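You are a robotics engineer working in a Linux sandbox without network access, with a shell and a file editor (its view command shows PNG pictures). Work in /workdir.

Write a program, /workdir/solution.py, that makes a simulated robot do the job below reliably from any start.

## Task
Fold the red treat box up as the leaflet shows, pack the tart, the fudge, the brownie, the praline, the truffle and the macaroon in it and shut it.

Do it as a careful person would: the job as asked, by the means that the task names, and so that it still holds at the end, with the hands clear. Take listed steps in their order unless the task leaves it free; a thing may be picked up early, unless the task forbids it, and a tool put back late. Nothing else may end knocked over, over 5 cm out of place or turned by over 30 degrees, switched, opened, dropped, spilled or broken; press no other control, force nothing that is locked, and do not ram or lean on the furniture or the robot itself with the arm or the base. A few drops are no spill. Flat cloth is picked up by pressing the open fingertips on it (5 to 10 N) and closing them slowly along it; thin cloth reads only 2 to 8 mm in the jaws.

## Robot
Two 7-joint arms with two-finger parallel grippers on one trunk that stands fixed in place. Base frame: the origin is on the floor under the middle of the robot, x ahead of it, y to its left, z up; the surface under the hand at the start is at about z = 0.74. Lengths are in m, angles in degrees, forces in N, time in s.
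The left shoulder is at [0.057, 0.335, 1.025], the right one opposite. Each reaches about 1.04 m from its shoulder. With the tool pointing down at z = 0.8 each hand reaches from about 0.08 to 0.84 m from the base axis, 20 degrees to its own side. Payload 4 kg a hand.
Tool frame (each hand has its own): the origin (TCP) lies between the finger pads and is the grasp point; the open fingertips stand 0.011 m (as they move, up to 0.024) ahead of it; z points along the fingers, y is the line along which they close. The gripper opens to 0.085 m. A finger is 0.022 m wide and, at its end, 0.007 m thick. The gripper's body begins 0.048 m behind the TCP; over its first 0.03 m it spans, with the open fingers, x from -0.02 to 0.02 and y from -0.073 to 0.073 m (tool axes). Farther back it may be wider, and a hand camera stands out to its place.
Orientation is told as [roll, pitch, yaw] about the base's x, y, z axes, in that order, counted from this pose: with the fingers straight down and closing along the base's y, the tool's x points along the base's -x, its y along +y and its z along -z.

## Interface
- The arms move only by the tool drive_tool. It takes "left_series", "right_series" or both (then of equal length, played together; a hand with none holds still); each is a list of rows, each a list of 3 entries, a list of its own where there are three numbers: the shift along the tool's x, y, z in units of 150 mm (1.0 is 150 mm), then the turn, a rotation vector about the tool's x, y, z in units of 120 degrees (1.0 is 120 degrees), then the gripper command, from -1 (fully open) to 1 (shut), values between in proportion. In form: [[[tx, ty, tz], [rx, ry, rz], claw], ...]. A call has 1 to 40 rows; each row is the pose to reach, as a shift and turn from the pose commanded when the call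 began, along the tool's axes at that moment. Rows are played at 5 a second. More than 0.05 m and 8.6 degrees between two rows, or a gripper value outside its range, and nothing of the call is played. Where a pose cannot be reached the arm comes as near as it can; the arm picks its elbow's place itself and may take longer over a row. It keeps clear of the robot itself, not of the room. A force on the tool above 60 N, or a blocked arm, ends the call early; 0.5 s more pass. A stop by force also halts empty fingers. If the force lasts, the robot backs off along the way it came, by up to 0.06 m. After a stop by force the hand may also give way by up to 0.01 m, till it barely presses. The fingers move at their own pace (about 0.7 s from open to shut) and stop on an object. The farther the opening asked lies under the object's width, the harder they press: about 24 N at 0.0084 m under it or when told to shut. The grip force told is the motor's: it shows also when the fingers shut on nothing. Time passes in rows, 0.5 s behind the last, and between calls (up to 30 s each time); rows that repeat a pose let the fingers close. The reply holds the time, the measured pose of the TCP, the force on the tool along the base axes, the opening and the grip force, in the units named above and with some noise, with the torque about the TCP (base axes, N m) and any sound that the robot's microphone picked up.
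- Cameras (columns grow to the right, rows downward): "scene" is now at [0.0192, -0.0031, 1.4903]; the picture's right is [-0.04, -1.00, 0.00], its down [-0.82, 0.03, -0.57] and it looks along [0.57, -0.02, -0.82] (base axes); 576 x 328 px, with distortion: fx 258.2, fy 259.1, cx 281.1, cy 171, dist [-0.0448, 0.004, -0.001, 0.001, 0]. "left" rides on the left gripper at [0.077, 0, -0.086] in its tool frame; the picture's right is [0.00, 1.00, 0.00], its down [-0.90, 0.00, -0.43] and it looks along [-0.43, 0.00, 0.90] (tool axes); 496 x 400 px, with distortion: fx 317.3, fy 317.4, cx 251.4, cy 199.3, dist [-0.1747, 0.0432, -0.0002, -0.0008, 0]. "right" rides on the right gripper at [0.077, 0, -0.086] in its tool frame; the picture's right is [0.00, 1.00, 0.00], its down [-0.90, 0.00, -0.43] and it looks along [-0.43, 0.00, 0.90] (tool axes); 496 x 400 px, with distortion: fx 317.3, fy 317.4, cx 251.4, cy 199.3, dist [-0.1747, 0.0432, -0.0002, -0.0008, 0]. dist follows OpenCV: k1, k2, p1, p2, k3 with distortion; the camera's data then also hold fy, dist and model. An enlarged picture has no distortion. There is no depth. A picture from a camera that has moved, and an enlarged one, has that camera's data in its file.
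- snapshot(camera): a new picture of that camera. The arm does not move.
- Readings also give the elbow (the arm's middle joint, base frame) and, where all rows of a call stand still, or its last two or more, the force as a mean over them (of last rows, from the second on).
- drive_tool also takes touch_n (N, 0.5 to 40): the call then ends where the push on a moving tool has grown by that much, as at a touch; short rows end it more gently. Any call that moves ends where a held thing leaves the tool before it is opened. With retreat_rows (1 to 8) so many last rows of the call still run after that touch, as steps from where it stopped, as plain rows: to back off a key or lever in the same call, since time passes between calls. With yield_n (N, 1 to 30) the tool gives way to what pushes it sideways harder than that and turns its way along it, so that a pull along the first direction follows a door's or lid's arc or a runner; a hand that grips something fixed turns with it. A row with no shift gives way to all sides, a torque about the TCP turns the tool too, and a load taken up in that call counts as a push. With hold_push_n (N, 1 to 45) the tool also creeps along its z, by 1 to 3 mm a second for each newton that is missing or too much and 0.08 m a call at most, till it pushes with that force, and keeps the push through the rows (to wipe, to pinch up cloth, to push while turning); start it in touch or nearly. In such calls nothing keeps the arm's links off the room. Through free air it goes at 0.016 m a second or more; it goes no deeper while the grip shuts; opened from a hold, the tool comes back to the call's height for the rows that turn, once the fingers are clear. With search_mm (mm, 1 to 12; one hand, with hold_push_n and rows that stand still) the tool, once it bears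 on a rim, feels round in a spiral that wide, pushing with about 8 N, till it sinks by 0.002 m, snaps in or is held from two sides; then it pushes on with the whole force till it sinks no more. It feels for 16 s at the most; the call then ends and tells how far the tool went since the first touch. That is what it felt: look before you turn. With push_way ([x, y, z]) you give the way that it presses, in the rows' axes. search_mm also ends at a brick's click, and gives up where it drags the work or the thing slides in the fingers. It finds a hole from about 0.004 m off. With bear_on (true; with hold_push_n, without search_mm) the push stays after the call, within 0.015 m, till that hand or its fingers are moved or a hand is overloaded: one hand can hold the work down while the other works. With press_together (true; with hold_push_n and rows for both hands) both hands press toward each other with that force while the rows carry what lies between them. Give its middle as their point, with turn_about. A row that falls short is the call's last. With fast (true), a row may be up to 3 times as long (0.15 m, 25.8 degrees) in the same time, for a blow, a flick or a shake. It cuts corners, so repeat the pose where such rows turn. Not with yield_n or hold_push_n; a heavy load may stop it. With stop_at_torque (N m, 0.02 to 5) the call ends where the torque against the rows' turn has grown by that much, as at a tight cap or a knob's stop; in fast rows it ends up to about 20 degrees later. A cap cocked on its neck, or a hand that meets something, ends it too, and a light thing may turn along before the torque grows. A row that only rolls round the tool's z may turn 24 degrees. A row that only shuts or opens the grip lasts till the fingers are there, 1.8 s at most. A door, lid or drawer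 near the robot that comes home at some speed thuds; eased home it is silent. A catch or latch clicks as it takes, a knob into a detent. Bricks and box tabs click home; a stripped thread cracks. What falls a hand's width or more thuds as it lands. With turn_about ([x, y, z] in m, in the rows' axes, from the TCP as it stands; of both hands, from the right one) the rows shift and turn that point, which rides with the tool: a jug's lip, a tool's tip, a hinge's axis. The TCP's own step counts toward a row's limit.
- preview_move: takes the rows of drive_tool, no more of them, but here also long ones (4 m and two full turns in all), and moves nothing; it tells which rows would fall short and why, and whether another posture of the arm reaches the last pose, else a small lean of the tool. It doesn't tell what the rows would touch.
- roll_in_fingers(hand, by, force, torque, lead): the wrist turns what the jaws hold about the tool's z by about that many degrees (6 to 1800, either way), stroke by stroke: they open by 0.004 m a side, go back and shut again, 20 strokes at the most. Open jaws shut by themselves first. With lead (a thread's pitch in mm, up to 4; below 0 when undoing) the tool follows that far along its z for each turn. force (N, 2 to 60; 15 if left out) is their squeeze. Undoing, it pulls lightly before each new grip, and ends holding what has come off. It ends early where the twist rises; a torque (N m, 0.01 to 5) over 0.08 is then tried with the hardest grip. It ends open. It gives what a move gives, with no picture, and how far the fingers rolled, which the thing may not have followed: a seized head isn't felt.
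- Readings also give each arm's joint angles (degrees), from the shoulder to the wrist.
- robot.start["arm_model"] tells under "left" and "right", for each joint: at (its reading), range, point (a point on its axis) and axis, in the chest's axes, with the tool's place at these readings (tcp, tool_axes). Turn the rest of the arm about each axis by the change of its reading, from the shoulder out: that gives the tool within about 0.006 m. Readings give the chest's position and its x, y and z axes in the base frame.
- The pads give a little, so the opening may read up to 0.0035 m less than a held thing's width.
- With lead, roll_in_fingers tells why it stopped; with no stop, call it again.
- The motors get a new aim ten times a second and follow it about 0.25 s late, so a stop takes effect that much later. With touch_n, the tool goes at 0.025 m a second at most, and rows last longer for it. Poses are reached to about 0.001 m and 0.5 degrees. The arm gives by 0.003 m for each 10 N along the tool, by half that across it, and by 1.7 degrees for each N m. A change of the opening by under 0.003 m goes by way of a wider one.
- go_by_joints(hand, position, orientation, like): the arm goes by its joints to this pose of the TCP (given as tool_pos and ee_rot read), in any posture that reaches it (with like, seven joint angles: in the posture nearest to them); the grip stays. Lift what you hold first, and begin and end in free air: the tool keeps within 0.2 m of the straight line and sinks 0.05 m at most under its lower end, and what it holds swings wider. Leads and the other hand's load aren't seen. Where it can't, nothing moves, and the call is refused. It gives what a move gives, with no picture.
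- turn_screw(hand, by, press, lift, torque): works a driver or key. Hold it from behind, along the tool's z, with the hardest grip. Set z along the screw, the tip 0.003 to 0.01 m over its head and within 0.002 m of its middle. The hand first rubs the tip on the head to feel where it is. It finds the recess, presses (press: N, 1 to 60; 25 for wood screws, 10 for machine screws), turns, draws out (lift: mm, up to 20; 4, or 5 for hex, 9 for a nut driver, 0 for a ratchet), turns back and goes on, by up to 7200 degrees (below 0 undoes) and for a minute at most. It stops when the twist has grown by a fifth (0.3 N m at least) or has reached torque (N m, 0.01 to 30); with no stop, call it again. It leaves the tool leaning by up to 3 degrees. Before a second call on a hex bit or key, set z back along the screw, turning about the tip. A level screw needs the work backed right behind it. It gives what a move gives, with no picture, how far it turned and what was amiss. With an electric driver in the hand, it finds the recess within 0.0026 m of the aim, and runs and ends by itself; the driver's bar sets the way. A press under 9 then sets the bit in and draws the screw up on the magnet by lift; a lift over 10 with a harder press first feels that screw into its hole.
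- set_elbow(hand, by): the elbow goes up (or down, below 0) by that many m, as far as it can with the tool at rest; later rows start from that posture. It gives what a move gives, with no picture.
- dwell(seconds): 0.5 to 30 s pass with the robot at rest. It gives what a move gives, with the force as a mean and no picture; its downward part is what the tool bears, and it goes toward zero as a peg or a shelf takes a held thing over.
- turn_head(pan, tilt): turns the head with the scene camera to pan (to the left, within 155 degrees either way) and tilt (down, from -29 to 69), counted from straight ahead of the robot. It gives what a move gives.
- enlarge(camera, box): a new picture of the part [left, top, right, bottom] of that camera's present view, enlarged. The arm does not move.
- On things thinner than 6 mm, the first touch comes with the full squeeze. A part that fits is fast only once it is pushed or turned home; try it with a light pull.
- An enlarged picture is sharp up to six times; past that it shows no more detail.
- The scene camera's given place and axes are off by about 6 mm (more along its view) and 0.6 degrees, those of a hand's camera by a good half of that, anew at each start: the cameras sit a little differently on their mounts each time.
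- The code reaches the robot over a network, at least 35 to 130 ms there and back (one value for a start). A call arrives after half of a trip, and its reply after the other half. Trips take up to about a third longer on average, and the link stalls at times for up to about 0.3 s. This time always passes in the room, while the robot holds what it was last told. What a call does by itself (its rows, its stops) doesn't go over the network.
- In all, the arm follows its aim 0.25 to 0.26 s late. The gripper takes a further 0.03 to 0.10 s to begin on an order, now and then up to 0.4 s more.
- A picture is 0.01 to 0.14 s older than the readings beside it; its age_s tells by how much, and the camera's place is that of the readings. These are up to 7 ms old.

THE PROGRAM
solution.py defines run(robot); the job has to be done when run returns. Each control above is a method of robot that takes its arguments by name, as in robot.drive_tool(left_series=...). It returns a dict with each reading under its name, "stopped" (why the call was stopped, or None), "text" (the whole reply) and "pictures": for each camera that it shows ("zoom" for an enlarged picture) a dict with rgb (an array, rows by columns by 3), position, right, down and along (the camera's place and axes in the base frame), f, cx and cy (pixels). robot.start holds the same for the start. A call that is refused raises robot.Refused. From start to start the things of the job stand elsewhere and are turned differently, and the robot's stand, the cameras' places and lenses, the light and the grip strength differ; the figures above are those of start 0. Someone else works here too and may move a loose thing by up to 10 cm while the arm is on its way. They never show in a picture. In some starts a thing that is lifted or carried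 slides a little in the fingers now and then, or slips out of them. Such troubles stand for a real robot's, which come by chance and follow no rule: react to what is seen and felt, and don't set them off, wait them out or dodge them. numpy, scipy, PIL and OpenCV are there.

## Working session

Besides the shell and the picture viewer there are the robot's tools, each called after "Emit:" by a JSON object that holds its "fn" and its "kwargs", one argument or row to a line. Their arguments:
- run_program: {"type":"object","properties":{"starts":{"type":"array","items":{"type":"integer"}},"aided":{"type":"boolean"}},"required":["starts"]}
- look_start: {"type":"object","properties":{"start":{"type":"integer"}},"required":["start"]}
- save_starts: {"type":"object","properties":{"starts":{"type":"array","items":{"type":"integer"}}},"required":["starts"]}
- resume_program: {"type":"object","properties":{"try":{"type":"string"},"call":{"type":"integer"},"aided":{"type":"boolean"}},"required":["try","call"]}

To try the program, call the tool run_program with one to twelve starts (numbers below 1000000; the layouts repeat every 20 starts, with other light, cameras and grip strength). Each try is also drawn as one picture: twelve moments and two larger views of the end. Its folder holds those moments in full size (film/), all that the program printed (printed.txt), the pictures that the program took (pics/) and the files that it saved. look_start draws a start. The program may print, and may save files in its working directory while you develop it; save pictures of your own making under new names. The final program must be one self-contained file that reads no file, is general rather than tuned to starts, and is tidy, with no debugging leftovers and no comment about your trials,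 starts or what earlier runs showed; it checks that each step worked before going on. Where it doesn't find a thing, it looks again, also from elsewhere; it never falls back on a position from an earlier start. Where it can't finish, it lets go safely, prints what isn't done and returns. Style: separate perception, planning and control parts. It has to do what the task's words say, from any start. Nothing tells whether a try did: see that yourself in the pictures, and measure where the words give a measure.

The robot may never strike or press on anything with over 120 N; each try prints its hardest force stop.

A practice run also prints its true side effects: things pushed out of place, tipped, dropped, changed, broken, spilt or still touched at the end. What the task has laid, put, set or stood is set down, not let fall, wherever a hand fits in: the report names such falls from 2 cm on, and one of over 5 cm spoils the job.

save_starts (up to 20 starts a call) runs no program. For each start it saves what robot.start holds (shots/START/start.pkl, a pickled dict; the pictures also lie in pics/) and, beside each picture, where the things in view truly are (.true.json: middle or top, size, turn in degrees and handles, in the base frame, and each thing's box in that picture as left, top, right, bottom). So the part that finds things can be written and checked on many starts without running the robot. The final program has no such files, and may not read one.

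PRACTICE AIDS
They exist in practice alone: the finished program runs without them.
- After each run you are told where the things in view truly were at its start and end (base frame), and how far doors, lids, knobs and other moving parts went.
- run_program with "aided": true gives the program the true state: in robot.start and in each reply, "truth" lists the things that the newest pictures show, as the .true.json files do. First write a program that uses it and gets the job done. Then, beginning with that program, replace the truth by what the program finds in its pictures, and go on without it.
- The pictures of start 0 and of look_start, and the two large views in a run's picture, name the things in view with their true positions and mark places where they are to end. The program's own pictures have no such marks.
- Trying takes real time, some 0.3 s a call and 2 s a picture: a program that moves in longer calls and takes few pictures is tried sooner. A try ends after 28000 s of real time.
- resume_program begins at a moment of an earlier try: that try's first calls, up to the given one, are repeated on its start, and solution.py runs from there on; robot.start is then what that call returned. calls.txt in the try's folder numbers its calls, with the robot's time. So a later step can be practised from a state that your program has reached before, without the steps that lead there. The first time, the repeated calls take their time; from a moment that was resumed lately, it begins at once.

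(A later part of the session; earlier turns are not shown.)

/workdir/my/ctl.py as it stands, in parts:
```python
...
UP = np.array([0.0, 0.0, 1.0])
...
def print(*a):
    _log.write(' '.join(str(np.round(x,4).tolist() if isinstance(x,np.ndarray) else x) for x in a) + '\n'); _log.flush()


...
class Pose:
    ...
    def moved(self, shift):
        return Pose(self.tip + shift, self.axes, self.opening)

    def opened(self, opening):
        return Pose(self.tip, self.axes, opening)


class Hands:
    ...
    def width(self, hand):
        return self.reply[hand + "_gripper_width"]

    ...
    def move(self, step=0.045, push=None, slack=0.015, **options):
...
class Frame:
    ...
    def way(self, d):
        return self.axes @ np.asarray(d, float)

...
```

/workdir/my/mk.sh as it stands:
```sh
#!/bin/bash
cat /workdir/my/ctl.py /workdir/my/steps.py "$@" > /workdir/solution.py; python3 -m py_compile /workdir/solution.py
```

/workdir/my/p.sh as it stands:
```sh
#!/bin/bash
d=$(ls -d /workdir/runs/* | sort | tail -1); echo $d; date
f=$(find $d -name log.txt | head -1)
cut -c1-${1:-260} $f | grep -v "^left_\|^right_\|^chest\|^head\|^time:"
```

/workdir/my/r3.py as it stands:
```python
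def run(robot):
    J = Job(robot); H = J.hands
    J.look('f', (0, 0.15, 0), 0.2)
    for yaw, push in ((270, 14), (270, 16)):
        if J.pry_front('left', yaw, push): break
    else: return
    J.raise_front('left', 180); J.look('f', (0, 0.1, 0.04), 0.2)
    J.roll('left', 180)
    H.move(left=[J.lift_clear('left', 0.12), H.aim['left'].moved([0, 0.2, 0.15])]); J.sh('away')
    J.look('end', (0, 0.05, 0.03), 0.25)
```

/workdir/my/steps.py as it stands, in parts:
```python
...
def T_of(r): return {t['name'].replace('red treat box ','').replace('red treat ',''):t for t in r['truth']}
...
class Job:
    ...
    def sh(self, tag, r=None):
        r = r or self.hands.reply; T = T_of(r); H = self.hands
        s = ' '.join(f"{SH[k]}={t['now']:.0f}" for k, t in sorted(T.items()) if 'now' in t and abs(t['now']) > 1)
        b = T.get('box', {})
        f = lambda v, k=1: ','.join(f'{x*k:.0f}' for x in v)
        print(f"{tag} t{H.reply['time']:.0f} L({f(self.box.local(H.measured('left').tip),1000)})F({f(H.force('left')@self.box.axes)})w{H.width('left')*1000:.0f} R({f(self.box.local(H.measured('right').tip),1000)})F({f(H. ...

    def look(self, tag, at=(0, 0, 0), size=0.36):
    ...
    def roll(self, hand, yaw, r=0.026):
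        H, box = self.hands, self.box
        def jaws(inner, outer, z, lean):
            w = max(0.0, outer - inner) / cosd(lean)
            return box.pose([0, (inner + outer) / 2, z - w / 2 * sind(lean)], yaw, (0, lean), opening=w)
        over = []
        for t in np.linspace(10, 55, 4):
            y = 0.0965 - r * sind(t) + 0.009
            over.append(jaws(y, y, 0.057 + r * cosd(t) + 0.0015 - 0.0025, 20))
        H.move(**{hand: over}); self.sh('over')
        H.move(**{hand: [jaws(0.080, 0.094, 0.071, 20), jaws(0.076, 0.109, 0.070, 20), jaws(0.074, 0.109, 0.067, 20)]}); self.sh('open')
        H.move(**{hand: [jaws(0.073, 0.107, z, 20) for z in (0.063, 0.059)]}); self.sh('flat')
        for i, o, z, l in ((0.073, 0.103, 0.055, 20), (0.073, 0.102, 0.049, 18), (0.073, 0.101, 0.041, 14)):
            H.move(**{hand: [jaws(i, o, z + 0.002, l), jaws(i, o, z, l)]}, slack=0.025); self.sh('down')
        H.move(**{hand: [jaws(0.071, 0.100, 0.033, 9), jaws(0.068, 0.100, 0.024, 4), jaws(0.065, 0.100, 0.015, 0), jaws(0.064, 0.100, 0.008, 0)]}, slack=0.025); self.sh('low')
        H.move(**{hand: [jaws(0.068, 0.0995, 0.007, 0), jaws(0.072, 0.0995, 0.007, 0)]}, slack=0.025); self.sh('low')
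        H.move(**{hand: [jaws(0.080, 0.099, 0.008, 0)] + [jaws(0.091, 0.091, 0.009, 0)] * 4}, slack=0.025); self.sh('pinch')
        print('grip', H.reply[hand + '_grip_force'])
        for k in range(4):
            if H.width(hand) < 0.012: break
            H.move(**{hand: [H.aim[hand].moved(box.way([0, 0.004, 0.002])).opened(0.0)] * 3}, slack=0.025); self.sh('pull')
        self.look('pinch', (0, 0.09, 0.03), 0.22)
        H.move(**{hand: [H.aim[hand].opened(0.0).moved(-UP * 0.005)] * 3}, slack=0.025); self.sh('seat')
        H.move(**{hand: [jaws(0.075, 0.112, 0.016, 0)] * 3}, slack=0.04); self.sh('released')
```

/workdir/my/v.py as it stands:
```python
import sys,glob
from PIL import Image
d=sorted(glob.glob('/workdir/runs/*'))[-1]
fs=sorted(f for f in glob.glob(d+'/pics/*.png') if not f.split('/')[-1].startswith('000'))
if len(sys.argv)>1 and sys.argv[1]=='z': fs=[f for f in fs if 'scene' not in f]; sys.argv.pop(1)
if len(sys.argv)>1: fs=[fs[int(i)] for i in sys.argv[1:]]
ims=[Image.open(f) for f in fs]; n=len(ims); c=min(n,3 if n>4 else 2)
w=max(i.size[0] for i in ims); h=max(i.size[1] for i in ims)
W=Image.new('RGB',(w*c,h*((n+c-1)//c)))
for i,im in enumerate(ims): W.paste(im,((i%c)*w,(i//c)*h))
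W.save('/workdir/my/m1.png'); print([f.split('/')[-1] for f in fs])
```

```bash
cd /workdir && sh my/p.sh | sed 's/ R([^|]*|/ |/; s/lbe=[0-9]* //; s/rbe=[0-9]* //' | tail -n +11; python3 my/v.py z 2 3
```

```text
over t139 L(0,84,75)F(-2,3,6)w0 | fw=91 iw=32 lfe=92 ls=86 rfe=92 wt=18 | box(0,0,1) -179.0 0
open t140 L(1,90,62)F(-1,2,6)w38 | fw=91 iw=34 lfe=101 ls=86 rfe=95 wt=37 | box(0,0,1) -179.0 0
flat t141 L(1,89,54)F(-0,2,8)w38 | fw=91 iw=34 lfe=100 ls=86 rfe=98 wt=56 | box(0,0,1) -179.0 0
down t142 L(1,87,52)F(-0,1,11)w34 | fw=91 iw=37 lfe=101 ls=86 rfe=98 wt=58 | box(0,0,1) -179.0 0
down t143 L(0,87,42)F(3,-2,6)w32 | fw=90 iw=60 lfe=94 ls=87 rfe=94 wt=69 | box(0,0,1) -179.0 0
down t144 L(-2,87,34)F(-0,-1,6)w31 | fw=88 iw=59 lfe=89 ls=88 rfe=89 wt=76 | box(0,1,1) -179.0 0
low t146 L(-1,84,4)F(-1,-2,2)w36 | fw=89 iw=60 lfe=90 ls=89 rfe=90 wt=92 | box(0,1,1) -179.0 0
STOP stopped in row 2 (left hand): the held thing left the tool; the commanded pose is now the measured one
low t147 L(-0,86,5)F(2,-2,-1)w29 | fw=89 iw=67 lfe=90 ls=89 rfe=90 wt=92 | box(0,1,1) -179.0 0
pinch t149 L(-0,96,4)F(-2,5,-4)w9 | fw=90 iw=111 lfe=90 ls=89 rfe=90 wt=69 | box(0,1,1) -179.0 0
grip 17.2
LOOK pinch t149 L(-0,96,4)F(-2,5,-4)w9 | fw=90 iw=111 lfe=90 ls=89 rfe=90 wt=69 | box(0,1,1) -179.0 0
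seat t150 L(-0,96,4)F(-3,5,1)w9 | fw=90 iw=111 lfe=90 ls=89 rfe=90 wt=69 | box(1,1,1) -179.0 0
released t151 L(0,89,17)F(-0,-1,1)w38 | fw=88 iw=86 lfe=89 ls=89 rfe=89 wt=67 | box(1,1,1) -179.0 0
away t154 L(3,288,167)F(0,0,0)w37 | fw=51 iw=61 lfe=87 ls=89 rfe=85 rs=87 | box(1,1,1) -179.0 0
LOOK end t154 L(3,288,167)F(0,0,0)w37 | fw=51 iw=61 lfe=87 ls=89 rfe=85 rs=87 | box(1,1,1) -179.0 0
['104_zoom.png', '108_zoom.png']
```

```bash
cd /workdir
python3 - <<'E'
s=open('my/steps.py').read()
old=s[s.index("        H.move(**{hand: [jaws(0.071, 0.100, 0.033, 9)"):]
new='''        H.move(**{hand: [jaws(0.071, 0.100, 0.033, 9), jaws(0.068, 0.100, 0.025, 4), jaws(0.066, 0.100, 0.019, 0), jaws(0.066, 0.100, 0.016, 0)]}, slack=0.025); self.sh('low')
        H.move(**{hand: [jaws(0.070, 0.0995, 0.011, 0), jaws(0.074, 0.0995, 0.011, 0)]}, slack=0.025); self.sh('low')
        H.move(**{hand: [jaws(0.080, 0.099, 0.011, 0)] + [jaws(0.091, 0.091, 0.012, 0)] * 4}, slack=0.025); self.sh('pinch')
        for k in range(4):
            if H.width(hand) < 0.012: break
            H.move(**{hand: [H.aim[hand].moved(box.way([0, 0.004, 0.002])).opened(0.0)] * 3}, slack=0.025); self.sh('pull')
        print('grip', H.reply[hand + '_grip_force'])
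        for f in (20, 30, 40):
            H.move(**{hand: [H.aim[hand].opened(0.0)] * 6}, push=-UP * f); self.sh('seat')
            print(H.reply[hand + '_grip_force'], sorted(H.reply))
            if T_of(H.reply).get('wall top', {}).get('now', 0) > 84: break
        self.look('pinch', (0, 0.09, 0.03), 0.22)
        H.move(**{hand: [H.aim[hand].moved(UP * 0.015), H.aim[hand].moved(UP * 0.025)]}, slack=0.05); self.sh('eased')
        H.move(**{hand: [H.aim[hand].opened(0.03).moved(UP * 0.01)] * 3}, slack=0.04); self.sh('released')
'''
s=s.replace(old,new).replace("print(H.reply[hand + '_grip_force'], sorted(H.reply))","print(H.reply[hand + '_grip_force'], [k for k in H.reply if not k.startswith(('left','right'))])")
open('my/steps.py','w').write(s)
E
my/mk.sh my/r3.py
```

```text
(no output)
```

Emit:
{"fn": "resume_program", "kwargs": {
  "try": "024_start17",
  "call": 58,
  "aided": true
}}

```text
start 17: the program ran to its end; ended at 158 s after 28 calls; force stops 0; side effects: treats is still touched; picture: runs/028_start17/film.png
truly, at the start (base frame, m): red treat box middle [0.527, -0.206, 0.741], turned -180.0 degrees; tart middle [0.404, 0.087, 0.749], turned 153.0 degrees; red treat box inside top [0.527, -0.208, 0.743], turned -180.0 degrees; fudge middle [0.56, 0.177, 0.749], turned -145.0 degrees; brownie middle [0.401, 0.225, 0.749], turned -163.0 degrees; praline middle [0.539, 0.277, 0.748], turned 130.0 degrees; truffle middle [0.619, 0.058, 0.753], turned -115.0 degrees; macaroon middle [0.625, 0.31, 0.752], turned 7.0 degrees; red treat box front wall middle [0.527, -0.082, 0.741], turned to -0.0 degrees (shut 90.0, open 0.0); red treat box wall top middle [0.527, -0.051, 0.741], turned to -0.0 degrees (shut 90.0,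 open 0.0); red treat box right side middle [0.408, -0.207, 0.741], turned to 0.0 degrees (shut 90.0, open 0.0); red treat box right front ear middle [0.408, -0.084, 0.741], turned to -0.0 degrees (shut 90.0, open 0.0); red treat box left side middle [0.647, -0.206, 0.741], turned to 0.0 degrees (shut 90.0, open 0.0); red treat box inner wall middle [0.526, -0.021, 0.741], turned to -0.0 degrees (shut 90.0, open 0.0); red treat box left front ear middle [0.646, -0.083, 0.741], turned to -0.0 degrees (shut 90.0, open 0.0); red treat box back wall middle [0.528, -0.331, 0.741], turned to -0.0 degrees (shut 90.0, open 0.0)
truly, at the end (base frame, m): red treat box middle [0.528, -0.203, 0.741], turned -179.0 degrees; tart middle [0.404, 0.087, 0.749], turned 153.0 degrees; red treat box inside top [0.528, -0.205, 0.743], turned -179.0 degrees; fudge middle [0.56, 0.177, 0.749], turned -145.0 degrees; brownie middle [0.401, 0.225, 0.749], turned -163.0 degrees; praline middle [0.539, 0.277, 0.748], turned 130.0 degrees; truffle middle [0.619, 0.058, 0.753], turned -115.0 degrees; macaroon middle [0.625, 0.31, 0.752], turned 7.0 degrees; red treat box back wall middle [0.531, -0.327, 0.742], turned to 0.3 degrees (shut 90.0, open 0.0); red treat box left back ear middle [0.593, -0.297, 0.77], turned to 86.4 degrees (shut 90.0, open 0.0); red treat box right back ear middle [0.466, -0.295, 0.771], turned to 94.7 degrees (shut 90.0, open 0.0); red treat box left side middle [0.621, -0.201, 0.769], turned to 88.1 degrees (shut 90.0, open 0.0); red treat box right side middle [0.435, -0.205, 0.769], turned to 86.7 degrees (shut 90.0, open 0.0); red treat box left front ear middle [0.589, -0.107, 0.77], turned to 85.8 degrees (shut 90.0, open 0.0); red treat box right front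 ear middle [0.462, -0.109, 0.771], turned to 84.7 degrees (shut 90.0, open 0.0); red treat box inner wall middle [0.526, -0.097, 0.803], turned to 68.5 degrees (shut 90.0, open 0.0)
truly, parts that move: red treat box front wall turns from 90 (shut) to 0 (open) degrees: -0 at the start, -0.1 to 90.9 on the way, 51.4 at the end; red treat box wall top turns from 90 (shut) to 0 (open) degrees: -0 at the start, -0 to 63.7 on the way, 51.3 at the end; red treat box right side turns from 90 (shut) to 0 (open) degrees: 0 at the start, 0 to 86.9 on the way, 86.7 at the end; red treat box right front ear turns from 90 (shut) to 0 (open) degrees: -0 at the start, -0 to 97.1 on the way, 84.7 at the end; red treat box left side turns from 90 (shut) to 0 (open) degrees: 0 at the start, 0 to 89.2 on the way, 88.1 at the end; red treat box inner wall turns from 90 (shut) to 0 (open) degrees: -0 at the start, -0 to 116.6 on the way, 68.5 at the end; red treat box left front ear turns from 90 (shut) to 0 (open) degrees: -0 at the start, -0 to 100.2 on the way, 85.8 at the end; red treat box back wall turns from 90 (shut) to 0 (open) degrees: -0 at the start, -0 to 0.3 on the way, 0.3 at the end
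```

```bash
cd /workdir && sh my/p.sh | sed 's/ R([^|]*|/ |/; s/lbe=[0-9]* //; s/rbe=[0-9]* //' | tail -n +14; python3 my/v.py z 2 3
```

```text
down t143 L(0,87,53)F(1,1,13)w34 | fw=91 iw=39 lfe=99 ls=86 rfe=97 wt=58 | box(0,0,1) -179.0 0
down t144 L(0,86,44)F(1,-1,9)w33 | fw=91 iw=70 lfe=93 ls=86 rfe=94 wt=56 | box(0,1,1) -179.0 0
down t145 L(-1,87,31)F(1,-2,4)w30 | fw=88 iw=82 lfe=89 ls=86 rfe=89 wt=61 | box(0,1,1) -179.0 0
low t146 L(-1,85,14)F(0,-2,3)w34 | fw=88 iw=92 lfe=89 ls=87 rfe=89 wt=60 | box(0,1,1) -179.0 0
low t147 L(-0,87,11)F(-1,0,3)w27 | fw=89 iw=100 lfe=90 ls=87 rfe=90 wt=60 | box(0,1,1) -179.0 0
pinch t148 L(-0,96,9)F(-2,4,-0)w9 | fw=90 iw=116 lfe=90 ls=88 rfe=90 wt=64 | box(0,1,1) -179.0 0
grip 16.1
seat t150 L(1,95,7)F(-7,10,18)w9 | fw=90 iw=116 lfe=90 ls=88 rfe=90 wt=64 | box(1,1,1) -179.0 0
17.0 ['stopped', 'text', 'time', 'chest position', 'chest axes', 'head pan, tilt', 'truth', 'pictures']
seat t152 L(2,95,3)F(-9,13,30)w9 | fw=90 iw=116 lfe=90 ls=88 rfe=90 wt=64 | box(1,-0,1) -179.0 0
16.8 ['stopped', 'text', 'time', 'chest position', 'chest axes', 'head pan, tilt', 'truth', 'pictures']
seat t154 L(2,95,3)F(-12,17,40)w9 | fw=90 iw=116 lfe=90 ls=88 rfe=90 wt=64 | box(1,-0,1) -179.0 0
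16.3 ['stopped', 'text', 'time', 'chest position', 'chest axes', 'head pan, tilt', 'truth', 'pictures']
LOOK pinch t154 L(2,95,3)F(-12,17,40)w9 | fw=90 iw=116 lfe=90 ls=88 rfe=90 wt=64 | box(1,-0,1) -179.0 0
eased t155 L(2,95,3)F(1,4,6)w9 | fw=90 iw=117 lfe=90 ls=88 rfe=90 wt=63 | box(1,-0,1) -179.0 0
released t156 L(0,91,9)F(1,-4,-2)w31 | fw=89 iw=111 lfe=90 ls=88 rfe=90 wt=51 | box(1,-0,1) -179.0 0
away t158 L(4,293,161)F(-0,1,-1)w30 | fw=51 iw=68 lfe=86 ls=88 rfe=85 rs=87 | box(0,1,1) -179.0 0
LOOK end t158 L(4,293,161)F(-0,1,-1)w30 | fw=51 iw=68 lfe=86 ls=88 rfe=85 rs=87 | box(0,1,1) -179.0 0
['108_zoom.png', '113_zoom.png']
```

```bash
cd /workdir && ls my runs | head -100 && cat my/ctl.py
```

```text
my:
blank.png
ctl.py
e1.py
e2.py
e3.py
e4.py
e5.py
geo.py
lib.py
m1.png
m2.png
mk.sh
p.sh
r1.py
r2.py
r3.py
steps.py
t1.py
t2.py
v.py

runs:
002_start1
003_start17
004_start17
005_start17
006_start17
007_start17
008_start17
009_start17
010_start17
011_start17
012_start17
013_start17
014_start17
015_start17
016_start17
017_start17
018_start17
019_start17
020_start17
021_start17
022_start17
023_start17
024_start17
025_start17
026_start17
027_start17
028_start17
import numpy as np
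from scipy.spatial.transform import Rotation

UP = np.array([0.0, 0.0, 1.0])
TOOL_DOWN = np.diag([-1.0, 1.0, -1.0])
MAX_OPENING = 0.085
SHOULDER = {"left": np.array([0.057, 0.335, 1.025]), "right": np.array([0.057, -0.335, 1.025])}
VERBOSE = False
_log = open('log.txt', 'w')
def print(*a):
    _log.write(' '.join(str(np.round(x,4).tolist() if isinstance(x,np.ndarray) else x) for x in a) + '\n'); _log.flush()


def vec(*v):
    return np.array(v, float)


def unit(v):
    return np.asarray(v, float) / np.linalg.norm(v)


def turn(axis, degrees):
    return Rotation.from_rotvec(unit(axis) * np.radians(degrees)).as_matrix()


def cosd(a):
    return np.cos(np.radians(a))


def sind(a):
    return np.sin(np.radians(a))


def tip_reach(opening):
    """How far the fingertips stand ahead of the TCP."""
    return float(np.interp(opening, [0, 0.02, 0.04, 0.06, 0.075, 0.085], [0.024, 0.0236, 0.0222, 0.0188, 0.0148, 0.011]))


class Failure(Exception):
    pass


class Pose:
    """A hand's pose, told by the point midway between its fingertips."""

    def __init__(self, tip, axes, opening=0.0):
        self.tip, self.axes, self.opening = np.asarray(tip, float), axes, opening

    @property
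    def tcp(self):
        return self.tip - self.axes[:, 2] * tip_reach(self.opening)

    def moved(self, shift):
        return Pose(self.tip + shift, self.axes, self.opening)

    def opened(self, opening):
        return Pose(self.tip, self.axes, opening)


class Hands:
    def __init__(self, robot):
        self.robot, self.reply = robot, robot.start
        self.aim = {}
        for hand in SHOULDER:
            w = self.width(hand)
            self.aim[hand] = self.measured(hand, 0.0 if w < 0.012 else min(w, MAX_OPENING))

    def width(self, hand):
        return self.reply[hand + "_gripper_width"]

    def force(self, hand):
        return np.array(self.reply[hand + "_force"])

    def measured(self, hand, opening=None):
        opening = self.aim[hand].opening if opening is None else opening
        axes = Rotation.from_euler("xyz", self.reply[hand + "_ee_rot"], degrees=True).as_matrix() @ TOOL_DOWN
        return Pose(np.array(self.reply[hand + "_tool_pos"]) + axes[:, 2] * tip_reach(opening), axes, opening)

    def _steps(self, hand, way, step):
        a, out = self.aim[hand], []
        for b in way:
            spin = Rotation.from_matrix(a.axes.T @ b.axes).as_rotvec()
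            length = max(np.linalg.norm(b.tip - a.tip), np.linalg.norm(b.tcp - a.tcp))
            pure_roll = length < 1e-4 and np.hypot(spin[0], spin[1]) < 1e-4
            n = max(1, int(np.ceil(max(length / step, np.degrees(np.linalg.norm(spin)) / (22 if pure_roll else 8.3)) - 1e-9)))
            for t in np.arange(1, n + 1) / n:
                out.append(Pose(a.tip + (b.tip - a.tip) * t, a.axes @ Rotation.from_rotvec(spin * t).as_matrix(),
                                a.opening + (b.opening - a.opening) * t))
            a = b
        return out

    def _rows(self, hand, poses):
        a = self.aim[hand]
        return [[(a.axes.T @ (p.tcp - a.tcp) / 0.15).tolist(),
                 (np.degrees(Rotation.from_matrix(a.axes.T @ p.axes).as_rotvec()) / 120).tolist(),
                 float(np.clip(1 - 2 * p.opening / MAX_OPENING, -1, 1))] for p in poses]

    def move(self, step=0.045, push=None, slack=0.015, **options):
        ways = {h: self._steps(h, options.pop(h), step) for h in SHOULDER if h in options}
        count = max(map(len, ways.values()))
        ways = {h: w + w[-1:] * (count - len(w)) for h, w in ways.items()}
        if push is not None:
            options.update(hold_push_n=float(np.linalg.norm(push)),
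                           push_way=(self.aim[next(iter(ways))].axes.T @ unit(push)).tolist())
        for i in range(0, count, 40):
            part = {h: w[i:i + 40] for h, w in ways.items()}
            self.reply = self.robot.drive_tool(**{h + "_series": self._rows(h, w) for h, w in part.items()}, **options)
            stopped = self.reply["stopped"]
            extra = [l for l in self.reply['text'].split('\n') if not l.startswith(('time', 'left', 'right', 'chest', 'head', 'stopped in row'))]
            if extra: print('NOTE', extra)
            for h, w in part.items():
                now = self.measured(h, w[-1].opening)
                miss = np.linalg.norm(now.tip - w[-1].tip)
                free = np.linalg.norm(self.force(h)) < 3.0
                if VERBOSE and free and not stopped: print('   err', h, np.round((now.tip - w[-1].tip) * 1000, 1), np.round(np.degrees(Rotation.from_matrix(now.axes @ w[-1].axes.T).as_rotvec()), 1))
                self.aim[h] = now if stopped else Pose(now.tip, w[-1].axes, now.opening)
                if not stopped and push is None and miss > slack:
                    print(self.reply['text'])
                    raise Failure("the %s hand fell short" % h)
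            if stopped:
                if "held thing left" in stopped: print('STOP', stopped)
                elif "touch_n" not in options:
                    raise Failure(stopped)
                return True
        return False


class Frame:
    """The box's place: origin under the middle of its floor, y towards its front wall."""

    def __init__(self, origin, yaw):
        self.origin, self.yaw, self.axes = np.asarray(origin, float), yaw, turn(UP, yaw)

    def point(self, p):
        return self.origin + self.axes @ np.asarray(p, float)

    def way(self, d):
        return self.axes @ np.asarray(d, float)

    def local(self, p):
        return (np.asarray(p, float) - self.origin) @ self.axes

    def tool(self, yaw, lean=(0, 0)):
        """Tool axes: fingers down, turned by yaw, the wrist leaning by so many degrees towards the box's x and y."""
        tilt = Rotation.from_rotvec(np.radians([-lean[1], lean[0], 0])).as_matrix()
        return self.axes @ tilt @ turn(UP, yaw) @ TOOL_DOWN

    def pose(self, p, yaw, lean=(0, 0), opening=0.0):
        return Pose(self.point(p), self.tool(yaw, lean), opening)
```

```bash
cd /workdir && cat my/steps.py && cat my/r1.py my/r2.py my/r3.py my/mk.sh my/p.sh my/v.py
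```

```text
CARD = 0.003
HALF_FINGER = 0.011
def T_of(r): return {t['name'].replace('red treat box ','').replace('red treat ',''):t for t in r['truth']}
SH={'right side':'rs','left side':'ls','right front ear':'rfe','left front ear':'lfe','right back ear':'rbe','left back ear':'lbe','front wall':'fw','wall top':'wt','inner wall':'iw','back wall':'bw','lid':'lid','right lid wing':'rw','left lid wing':'lw','lid flap':'flap'}
class Job:
    def __init__(self, robot):
        self.robot, self.hands = robot, Hands(robot)
        self.locate()

    def locate(self, r=None):
        T = T_of(r or self.hands.reply)
        b = T['box']; yaw = (b['yaw']) % 360 - 180
        self.box = Frame([b['centre'][0], b['centre'][1], 0.74], yaw)
        self.box = Frame(self.box.point([0, -0.0015, 0]), yaw)

    def sh(self, tag, r=None):
        r = r or self.hands.reply; T = T_of(r); H = self.hands
        s = ' '.join(f"{SH[k]}={t['now']:.0f}" for k, t in sorted(T.items()) if 'now' in t and abs(t['now']) > 1)
        b = T.get('box', {})
        f = lambda v, k=1: ','.join(f'{x*k:.0f}' for x in v)
        print(f"{tag} t{H.reply['time']:.0f} L({f(self.box.local(H.measured('left').tip),1000)})F({f(H.force('left')@self.box.axes)})w{H.width('left')*1000:.0f} R({f(self.box.local(H.measured('right').tip),1000)})F({f(H.force('right')@self.box.axes)})w{H.width('right')*1000:.0f} | {s} | box({f(self.box.local(b['centre'])+[0,-0.0015,0],1000) if b else ''}) {b.get('yaw')} {b.get('tilt')}")

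    def look(self, tag, at=(0, 0, 0), size=0.36):
        c = self.robot.start['pictures'].get('scene') if False else None
        if not hasattr(self, 'cam'): self.cam = self.robot.snapshot(camera='scene')['pictures']['scene']
        c = self.cam; d = self.box.point(at) - c['position']; z = d @ c['along']
        u, v = c['cx'] + c['f'] * (d @ c['right']) / z, c['cy'] + c['f'] * (d @ c['down']) / z
        w = c['f'] * size / z / 2; h = w * 0.57
        r = self.robot.enlarge(camera='scene', box=[int(u - w * 1.3), int(v - h * 1.3), int(u + w * 1.3), int(min(327, v + h * 1.3))])
        self.sh('LOOK ' + tag, r)

    def lift_clear(self, hand, z=0.09):
        a = self.hands.aim[hand]
        return a.moved(UP * max(0, self.box.origin[2] + z - a.tip[2]))

    def hold(self, hand, spot, yaw, lean, force=36):
        H = self.hands
        low = CARD + 0.004 + 0.011 * sind(np.hypot(*lean))
        H.move(**{hand: [self.lift_clear(hand), self.box.pose([*spot, 0.09], yaw, lean), self.box.pose([*spot, low], yaw, lean)]})
        H.move(**{hand: [H.aim[hand]] * 5}, push=-UP * force, bear_on=True)
        self.sh('hold'); self.locate()

    def brace(self, hand, side, force=36):
        """Lean the holding hand's force towards `side` (N, box axes)."""
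        H = self.hands
        miss = (self.box.way([*side, 0]) + H.force(hand)) * [1, 1, 0]
        H.move(**{hand: [H.aim[hand].moved(miss * 0.0006)] * 2}, push=-UP * force, bear_on=True)
        self.sh('brace'); self.locate()

    def pry(self, hand, hinge, out, length, yaw, push=15, top=40):
        """Raise a flat panel by the friction of a fingertip pressed against its edge."""
        H, box = self.hands, self.box
        hinge, out = vec(*hinge, 0), vec(*out, 0)
        start = hinge + out * (length + HALF_FINGER + 0.006)
        H.move(**{hand: [self.lift_clear(hand), box.pose(start + UP * 0.09, yaw), box.pose(start + UP * 0.005, yaw)]})
        H.move(**{hand: [H.aim[hand].moved(-UP * 0.011)]}, touch_n=2.0)
        table = H.aim[hand].tip[2]
        self.sh('touch')
        H.move(**{hand: [H.aim[hand].moved(-UP * d) for d in (0.0005, 0.001, 0.001, 0.001, 0.001, 0.001)]}, push=-box.way(out) * push)
        self.sh(f'press {1000*(H.aim[hand].tip[2]-table):.1f}')
        a = H.aim[hand]
        slack = UP * max(0.0, H.force(hand)[2]) * 0.0003
        arc = [a.moved(slack + box.way(out * length * (cosd(t) - 1) + UP * length * sind(t))) for t in np.linspace(0, top, 7)]
        H.move(**{hand: arc}, push=-box.way(out * cosd(top / 3) + UP * sind(top / 3)) * push)
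        self.sh('arc')
        self.locate()

    def fold_point(self, hinge, out, length, t):
        r = length - 0.013
        x, z = (length * cosd(t), max(0.001, length * sind(t) - 0.013)) if t < 90 else (r * cosd(t), r * sind(t))
        return hinge + out * (x + HALF_FINGER + CARD / 2 * sind(t)) + UP * (z - CARD / 2 * min(0, cosd(t)))

    def crease(self, hand, hinge, out, length, yaw, last, first=15, probe=(), dwell=0):
        H, box = self.hands, self.box
        hinge, out = vec(*hinge, CARD / 2), vec(*out, 0)
        clear = length + HALF_FINGER + 0.004
        a = box.local(H.aim[hand].tip)
        back = a + out * (clear + 0.004 - (a - hinge) @ out)
        way = [box.pose((a + back) / 2, yaw), box.pose(back, yaw), box.pose(back, yaw), box.pose(hinge + out * (clear + 0.004) + UP * 0.012, yaw), box.pose(hinge + out * clear + UP * 0.001, yaw)]
        H.move(**{hand: way[:-1]}); H.move(**{hand: way[-1:]}); self.sh('under')
        way = [box.pose(self.fold_point(hinge, out, length, t), yaw) for t in np.linspace(first, last, 10)]
        H.move(**{hand: way}); self.sh('over')
        for t in probe:
            H.move(**{hand: [box.pose(self.fold_point(hinge, out, length, t), yaw)] * 3}); self.sh(f'over {t}')
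            if np.linalg.norm(H.force(hand)) > 28: break
        if dwell: H.reply = self.robot.dwell(seconds=dwell); self.sh('dwell')
        H.move(**{hand: way[-1:-5:-1] + [box.pose(hinge + out * 0.035 + UP * 0.05, yaw), box.pose(hinge + out * 0.04 + UP * 0.075, yaw)]}); self.sh('back')
        self.locate()

    def ear(self, hand, sx, sy, yaw, lean=(0, 0), last=165, dwell=0, low=0.008, tilt=10):
        H, box = self.hands, self.box
        def at(t, z=low, r=0.042):
            normal = vec(sx * cosd(t), sy * sind(t), 0)
            p = vec(sx * (0.093 - r * sind(t)), sy * (0.094 + r * cosd(t)), z)
            thick = 0.0015 + 0.011 * abs(cosd(t)) + 0.0075 * abs(sind(t))
            return box.pose(p + thick * normal + UP * 0.006 * sind(max(t, 0)), yaw, vec(*lean) + tilt * normal[:2])
        H.move(**{hand: [self.lift_clear(hand), at(-30, 0.09), at(-30)]}); 
        H.move(**{hand: [at(t) for t in np.linspace(-30, 50, 5)[1:]]}); self.sh(f'ear50')
        H.move(**{hand: [at(t) for t in np.linspace(50, last, 7)[1:]]}); self.sh(f'ear')
        if dwell: H.reply = self.robot.dwell(seconds=dwell); self.sh('dwell')
        H.move(**{hand: [at(t) for t in (140, 110, 80, 50)] + [at(50, 0.09)]}); self.sh('ear back')
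        self.locate()

    def joints(self):
        r = self.hands.reply
        print('   J', r['left_joint angles'], r['left_elbow'], r['right_joint angles'], r['right_elbow'])

    def let_go(self, hand, z=0.10):
        H = self.hands
        H.move(**{hand: [H.aim[hand].moved(UP * 0.03), self.lift_clear(hand, z)]}, slack=0.06); H.aim[hand] = Pose(H.measured(hand).tip, H.aim[hand].axes, H.aim[hand].opening); self.sh('let go'); self.locate()

    def pry_front(self, hand, yaw, push=9, top=48):
        H, box = self.hands, self.box
        length = 0.060
        start = vec(0, 0.211 + 0.011 + 0.006, 0); out = vec(0, 1, 0)
        H.move(**{hand: [self.lift_clear(hand), box.pose(start + UP * 0.09, yaw), box.pose(start + UP * 0.005, yaw)]})
        H.move(**{hand: [H.aim[hand].moved(-UP * 0.011)]}, touch_n=2.0); self.sh('touch')
        H.move(**{hand: [H.aim[hand].moved(-UP * d) for d in (0.0005, 0.001, 0.001, 0.001, 0.001, 0.001)]}, push=-box.way(out) * push); self.sh('press')
        a = H.aim[hand]
        arc = [a.moved(box.way(out * length * (cosd(t) - 1) + UP * length * sind(t))) for t in np.linspace(0, top, 7)]
        H.move(**{hand: arc}, push=-box.way(out * cosd(15) + UP * sind(15)) * push); self.sh('arc')
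        self.locate(); box = self.box
        a = box.local(H.aim[hand].tip)
        H.move(**{hand: [box.pose([0, a[1] + (0.236 - a[1]) * k, a[2] - d], yaw) for k, d in ((0.33, 0.003), (0.66, 0.006), (1, 0.009), (1, 0.009))]}, slack=0.03)
        H.move(**{hand: [box.pose([0, 0.232, 0.02], yaw), box.pose([0, 0.226, 0.003], yaw)]}); self.sh('under')
        T = T_of(H.reply)
        return sum(T[k]['now'] * w for k, w in (('front wall', 2), ('wall top', 1), ('inner wall', 1)) if k in T) > 10 or not 'front wall' in T

    def upright(self, hand, sx, y, yaw, lean=(0, 0)):
        H, box = self.hands, self.box
        at = lambda x, z: box.pose([sx * x, y, z], yaw, lean)
        H.move(**{hand: [self.lift_clear(hand), at(0.125, 0.09), at(0.125, 0.035), at(0.108, 0.035), at(0.1015, 0.035), at(0.1015, 0.035)]}); self.sh('upright')
        H.move(**{hand: [at(0.108, 0.035), at(0.12, 0.035), at(0.12, 0.09)]}); self.sh('upright off')

    def raise_front(self, hand, yaw):
        H, box = self.hands, self.box
        def at(t, spin=90, radius=0.108, lag=0.018):
            return box.pose([0, 0.0965 + radius * cosd(t) + 0.012 + (90 - spin) * 0.00006, max(0.003, 0.112 * sind(t) - lag)], yaw + spin)
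        H.move(**{hand: [at(t) for t in (11, 15, 20, 26, 32, 40, 48, 56)]}); self.sh('up')
        H.move(**{hand: [at(64, 65, lag=0.022), at(72, 40, lag=0.027), at(79, 15, lag=0.032), at(84, 0, lag=0.036)]}); self.sh('up')

    def roll(self, hand, yaw, r=0.026):
        H, box = self.hands, self.box
        def jaws(inner, outer, z, lean):
            w = max(0.0, outer - inner) / cosd(lean)
            return box.pose([0, (inner + outer) / 2, z - w / 2 * sind(lean)], yaw, (0, lean), opening=w)
        over = []
        for t in np.linspace(10, 55, 4):
            y = 0.0965 - r * sind(t) + 0.009
            over.append(jaws(y, y, 0.057 + r * cosd(t) + 0.0015 - 0.0025, 20))
        H.move(**{hand: over}); self.sh('over')
        H.move(**{hand: [jaws(0.080, 0.094, 0.071, 20), jaws(0.076, 0.109, 0.070, 20), jaws(0.074, 0.109, 0.067, 20)]}); self.sh('open')
        H.move(**{hand: [jaws(0.073, 0.107, z, 20) for z in (0.063, 0.059)]}); self.sh('flat')
        for i, o, z, l in ((0.073, 0.103, 0.055, 20), (0.073, 0.102, 0.049, 18), (0.073, 0.101, 0.041, 14)):
            H.move(**{hand: [jaws(i, o, z + 0.002, l), jaws(i, o, z, l)]}, slack=0.025); self.sh('down')
        H.move(**{hand: [jaws(0.071, 0.100, 0.033, 9), jaws(0.068, 0.100, 0.025, 4), jaws(0.066, 0.100, 0.019, 0), jaws(0.066, 0.100, 0.016, 0)]}, slack=0.025); self.sh('low')
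        H.move(**{hand: [jaws(0.070, 0.0995, 0.011, 0), jaws(0.074, 0.0995, 0.011, 0)]}, slack=0.025); self.sh('low')
        H.move(**{hand: [jaws(0.080, 0.099, 0.011, 0)] + [jaws(0.091, 0.091, 0.012, 0)] * 4}, slack=0.025); self.sh('pinch')
        for k in range(4):
            if H.width(hand) < 0.012: break
            H.move(**{hand: [H.aim[hand].moved(box.way([0, 0.004, 0.002])).opened(0.0)] * 3}, slack=0.025); self.sh('pull')
        print('grip', H.reply[hand + '_grip_force'])
        for f in (20, 30, 40):
            H.move(**{hand: [H.aim[hand].opened(0.0)] * 6}, push=-UP * f); self.sh('seat')
            print(H.reply[hand + '_grip_force'], [k for k in H.reply if not k.startswith(('left','right'))])
            if T_of(H.reply).get('wall top', {}).get('now', 0) > 84: break
        self.look('pinch', (0, 0.09, 0.03), 0.22)
        H.move(**{hand: [H.aim[hand].moved(UP * 0.015), H.aim[hand].moved(UP * 0.025)]}, slack=0.05); self.sh('eased')
        H.move(**{hand: [H.aim[hand].opened(0.03).moved(UP * 0.01)] * 3}, slack=0.04); self.sh('released')
def run(robot):
    J = Job(robot); H = J.hands
    H.move(**{h: [Pose(H.aim[h].tip, turn(UP, a if h == 'left' else -a) @ H.aim[h].axes, 0.085) for a in (90, 180)] for h in ('left', 'right')})
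    J.joints()
    for h in ('left', 'right'):
        H.reply = robot.set_elbow(hand=h, by=0.2); print(H.reply['time'], H.reply['stopped']); J.joints()
    H.move(right=[J.box.pose([-0.165, 0, 0.12], 180)], left=[J.box.pose([0, 0.1, 0.12], 180, (-10, 22))])
    J.hold('left', (0, 0.06), 180, (-10, 22)); J.joints()
    for sx in (-1, 1):
        J.brace('left', (6 * sx, 0))
        J.pry('right', (sx * 0.0915, 0.03), (sx, 0), 0.0545, 180)
        J.crease('right', (sx * 0.0915, -0.04), (sx, 0), 0.0545, 180, 139, probe=(146, 152) if sx < 0 else (146, 152, 158, 164), dwell=6)
    J.joints()
    for sx in (1, -1):
        J.ear('right', sx, -1, 180, dwell=0 if sx>0 else 5)
    J.look('back ears')
def run(robot):
    J = Job(robot); H = J.hands
    J.let_go('left')
    H.move(left=[J.box.pose([0, 0.16, 0.10], 180, (0, 10))])
    J.hold('right', (0, -0.055), 180, (0, -20)); J.locate()
    for sx in (1, -1):
        J.ear('left', sx, 1, 180, lean=(-8, 8) if sx > 0 else (0, 0), last=161)
        J.upright('left', sx, 0.07, 180, (0, 12))
    J.brace('right', (0, 5)); J.look('f', (0, 0.15, 0), 0.2)
    for yaw, push in ((270, 11), (270, 14)):
        if J.pry_front('left', yaw, push): break
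    else: return
    J.raise_front('left', 180); J.look('f', (0, 0.1, 0.04), 0.2)
    J.roll('left', 180)
    H.move(left=[J.lift_clear('left', 0.12), H.aim['left'].moved([0, 0.2, 0.15])])
    J.look('end', (0, 0.05, 0.03), 0.25)
def run(robot):
    J = Job(robot); H = J.hands
    J.look('f', (0, 0.15, 0), 0.2)
    for yaw, push in ((270, 14), (270, 16)):
        if J.pry_front('left', yaw, push): break
    else: return
    J.raise_front('left', 180); J.look('f', (0, 0.1, 0.04), 0.2)
    J.roll('left', 180)
    H.move(left=[J.lift_clear('left', 0.12), H.aim['left'].moved([0, 0.2, 0.15])]); J.sh('away')
    J.look('end', (0, 0.05, 0.03), 0.25)
#!/bin/bash
cat /workdir/my/ctl.py /workdir/my/steps.py "$@" > /workdir/solution.py; python3 -m py_compile /workdir/solution.py
#!/bin/bash
d=$(ls -d /workdir/runs/* | sort | tail -1); echo $d; date
f=$(find $d -name log.txt | head -1)
cut -c1-${1:-260} $f | grep -v "^left_\|^right_\|^chest\|^head\|^time:"
import sys,glob
from PIL import Image
d=sorted(glob.glob('/workdir/runs/*'))[-1]
fs=sorted(f for f in glob.glob(d+'/pics/*.png') if not f.split('/')[-1].startswith('000'))
if len(sys.argv)>1 and sys.argv[1]=='z': fs=[f for f in fs if 'scene' not in f]; sys.argv.pop(1)
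if len(sys.argv)>1: fs=[fs[int(i)] for i in sys.argv[1:]]
ims=[Image.open(f) for f in fs]; n=len(ims); c=min(n,3 if n>4 else 2)
w=max(i.size[0] for i in ims); h=max(i.size[1] for i in ims)
W=Image.new('RGB',(w*c,h*((n+c-1)//c)))
for i,im in enumerate(ims): W.paste(im,((i%c)*w,(i//c)*h))
W.save('/workdir/my/m1.png'); print([f.split('/')[-1] for f in fs])
```

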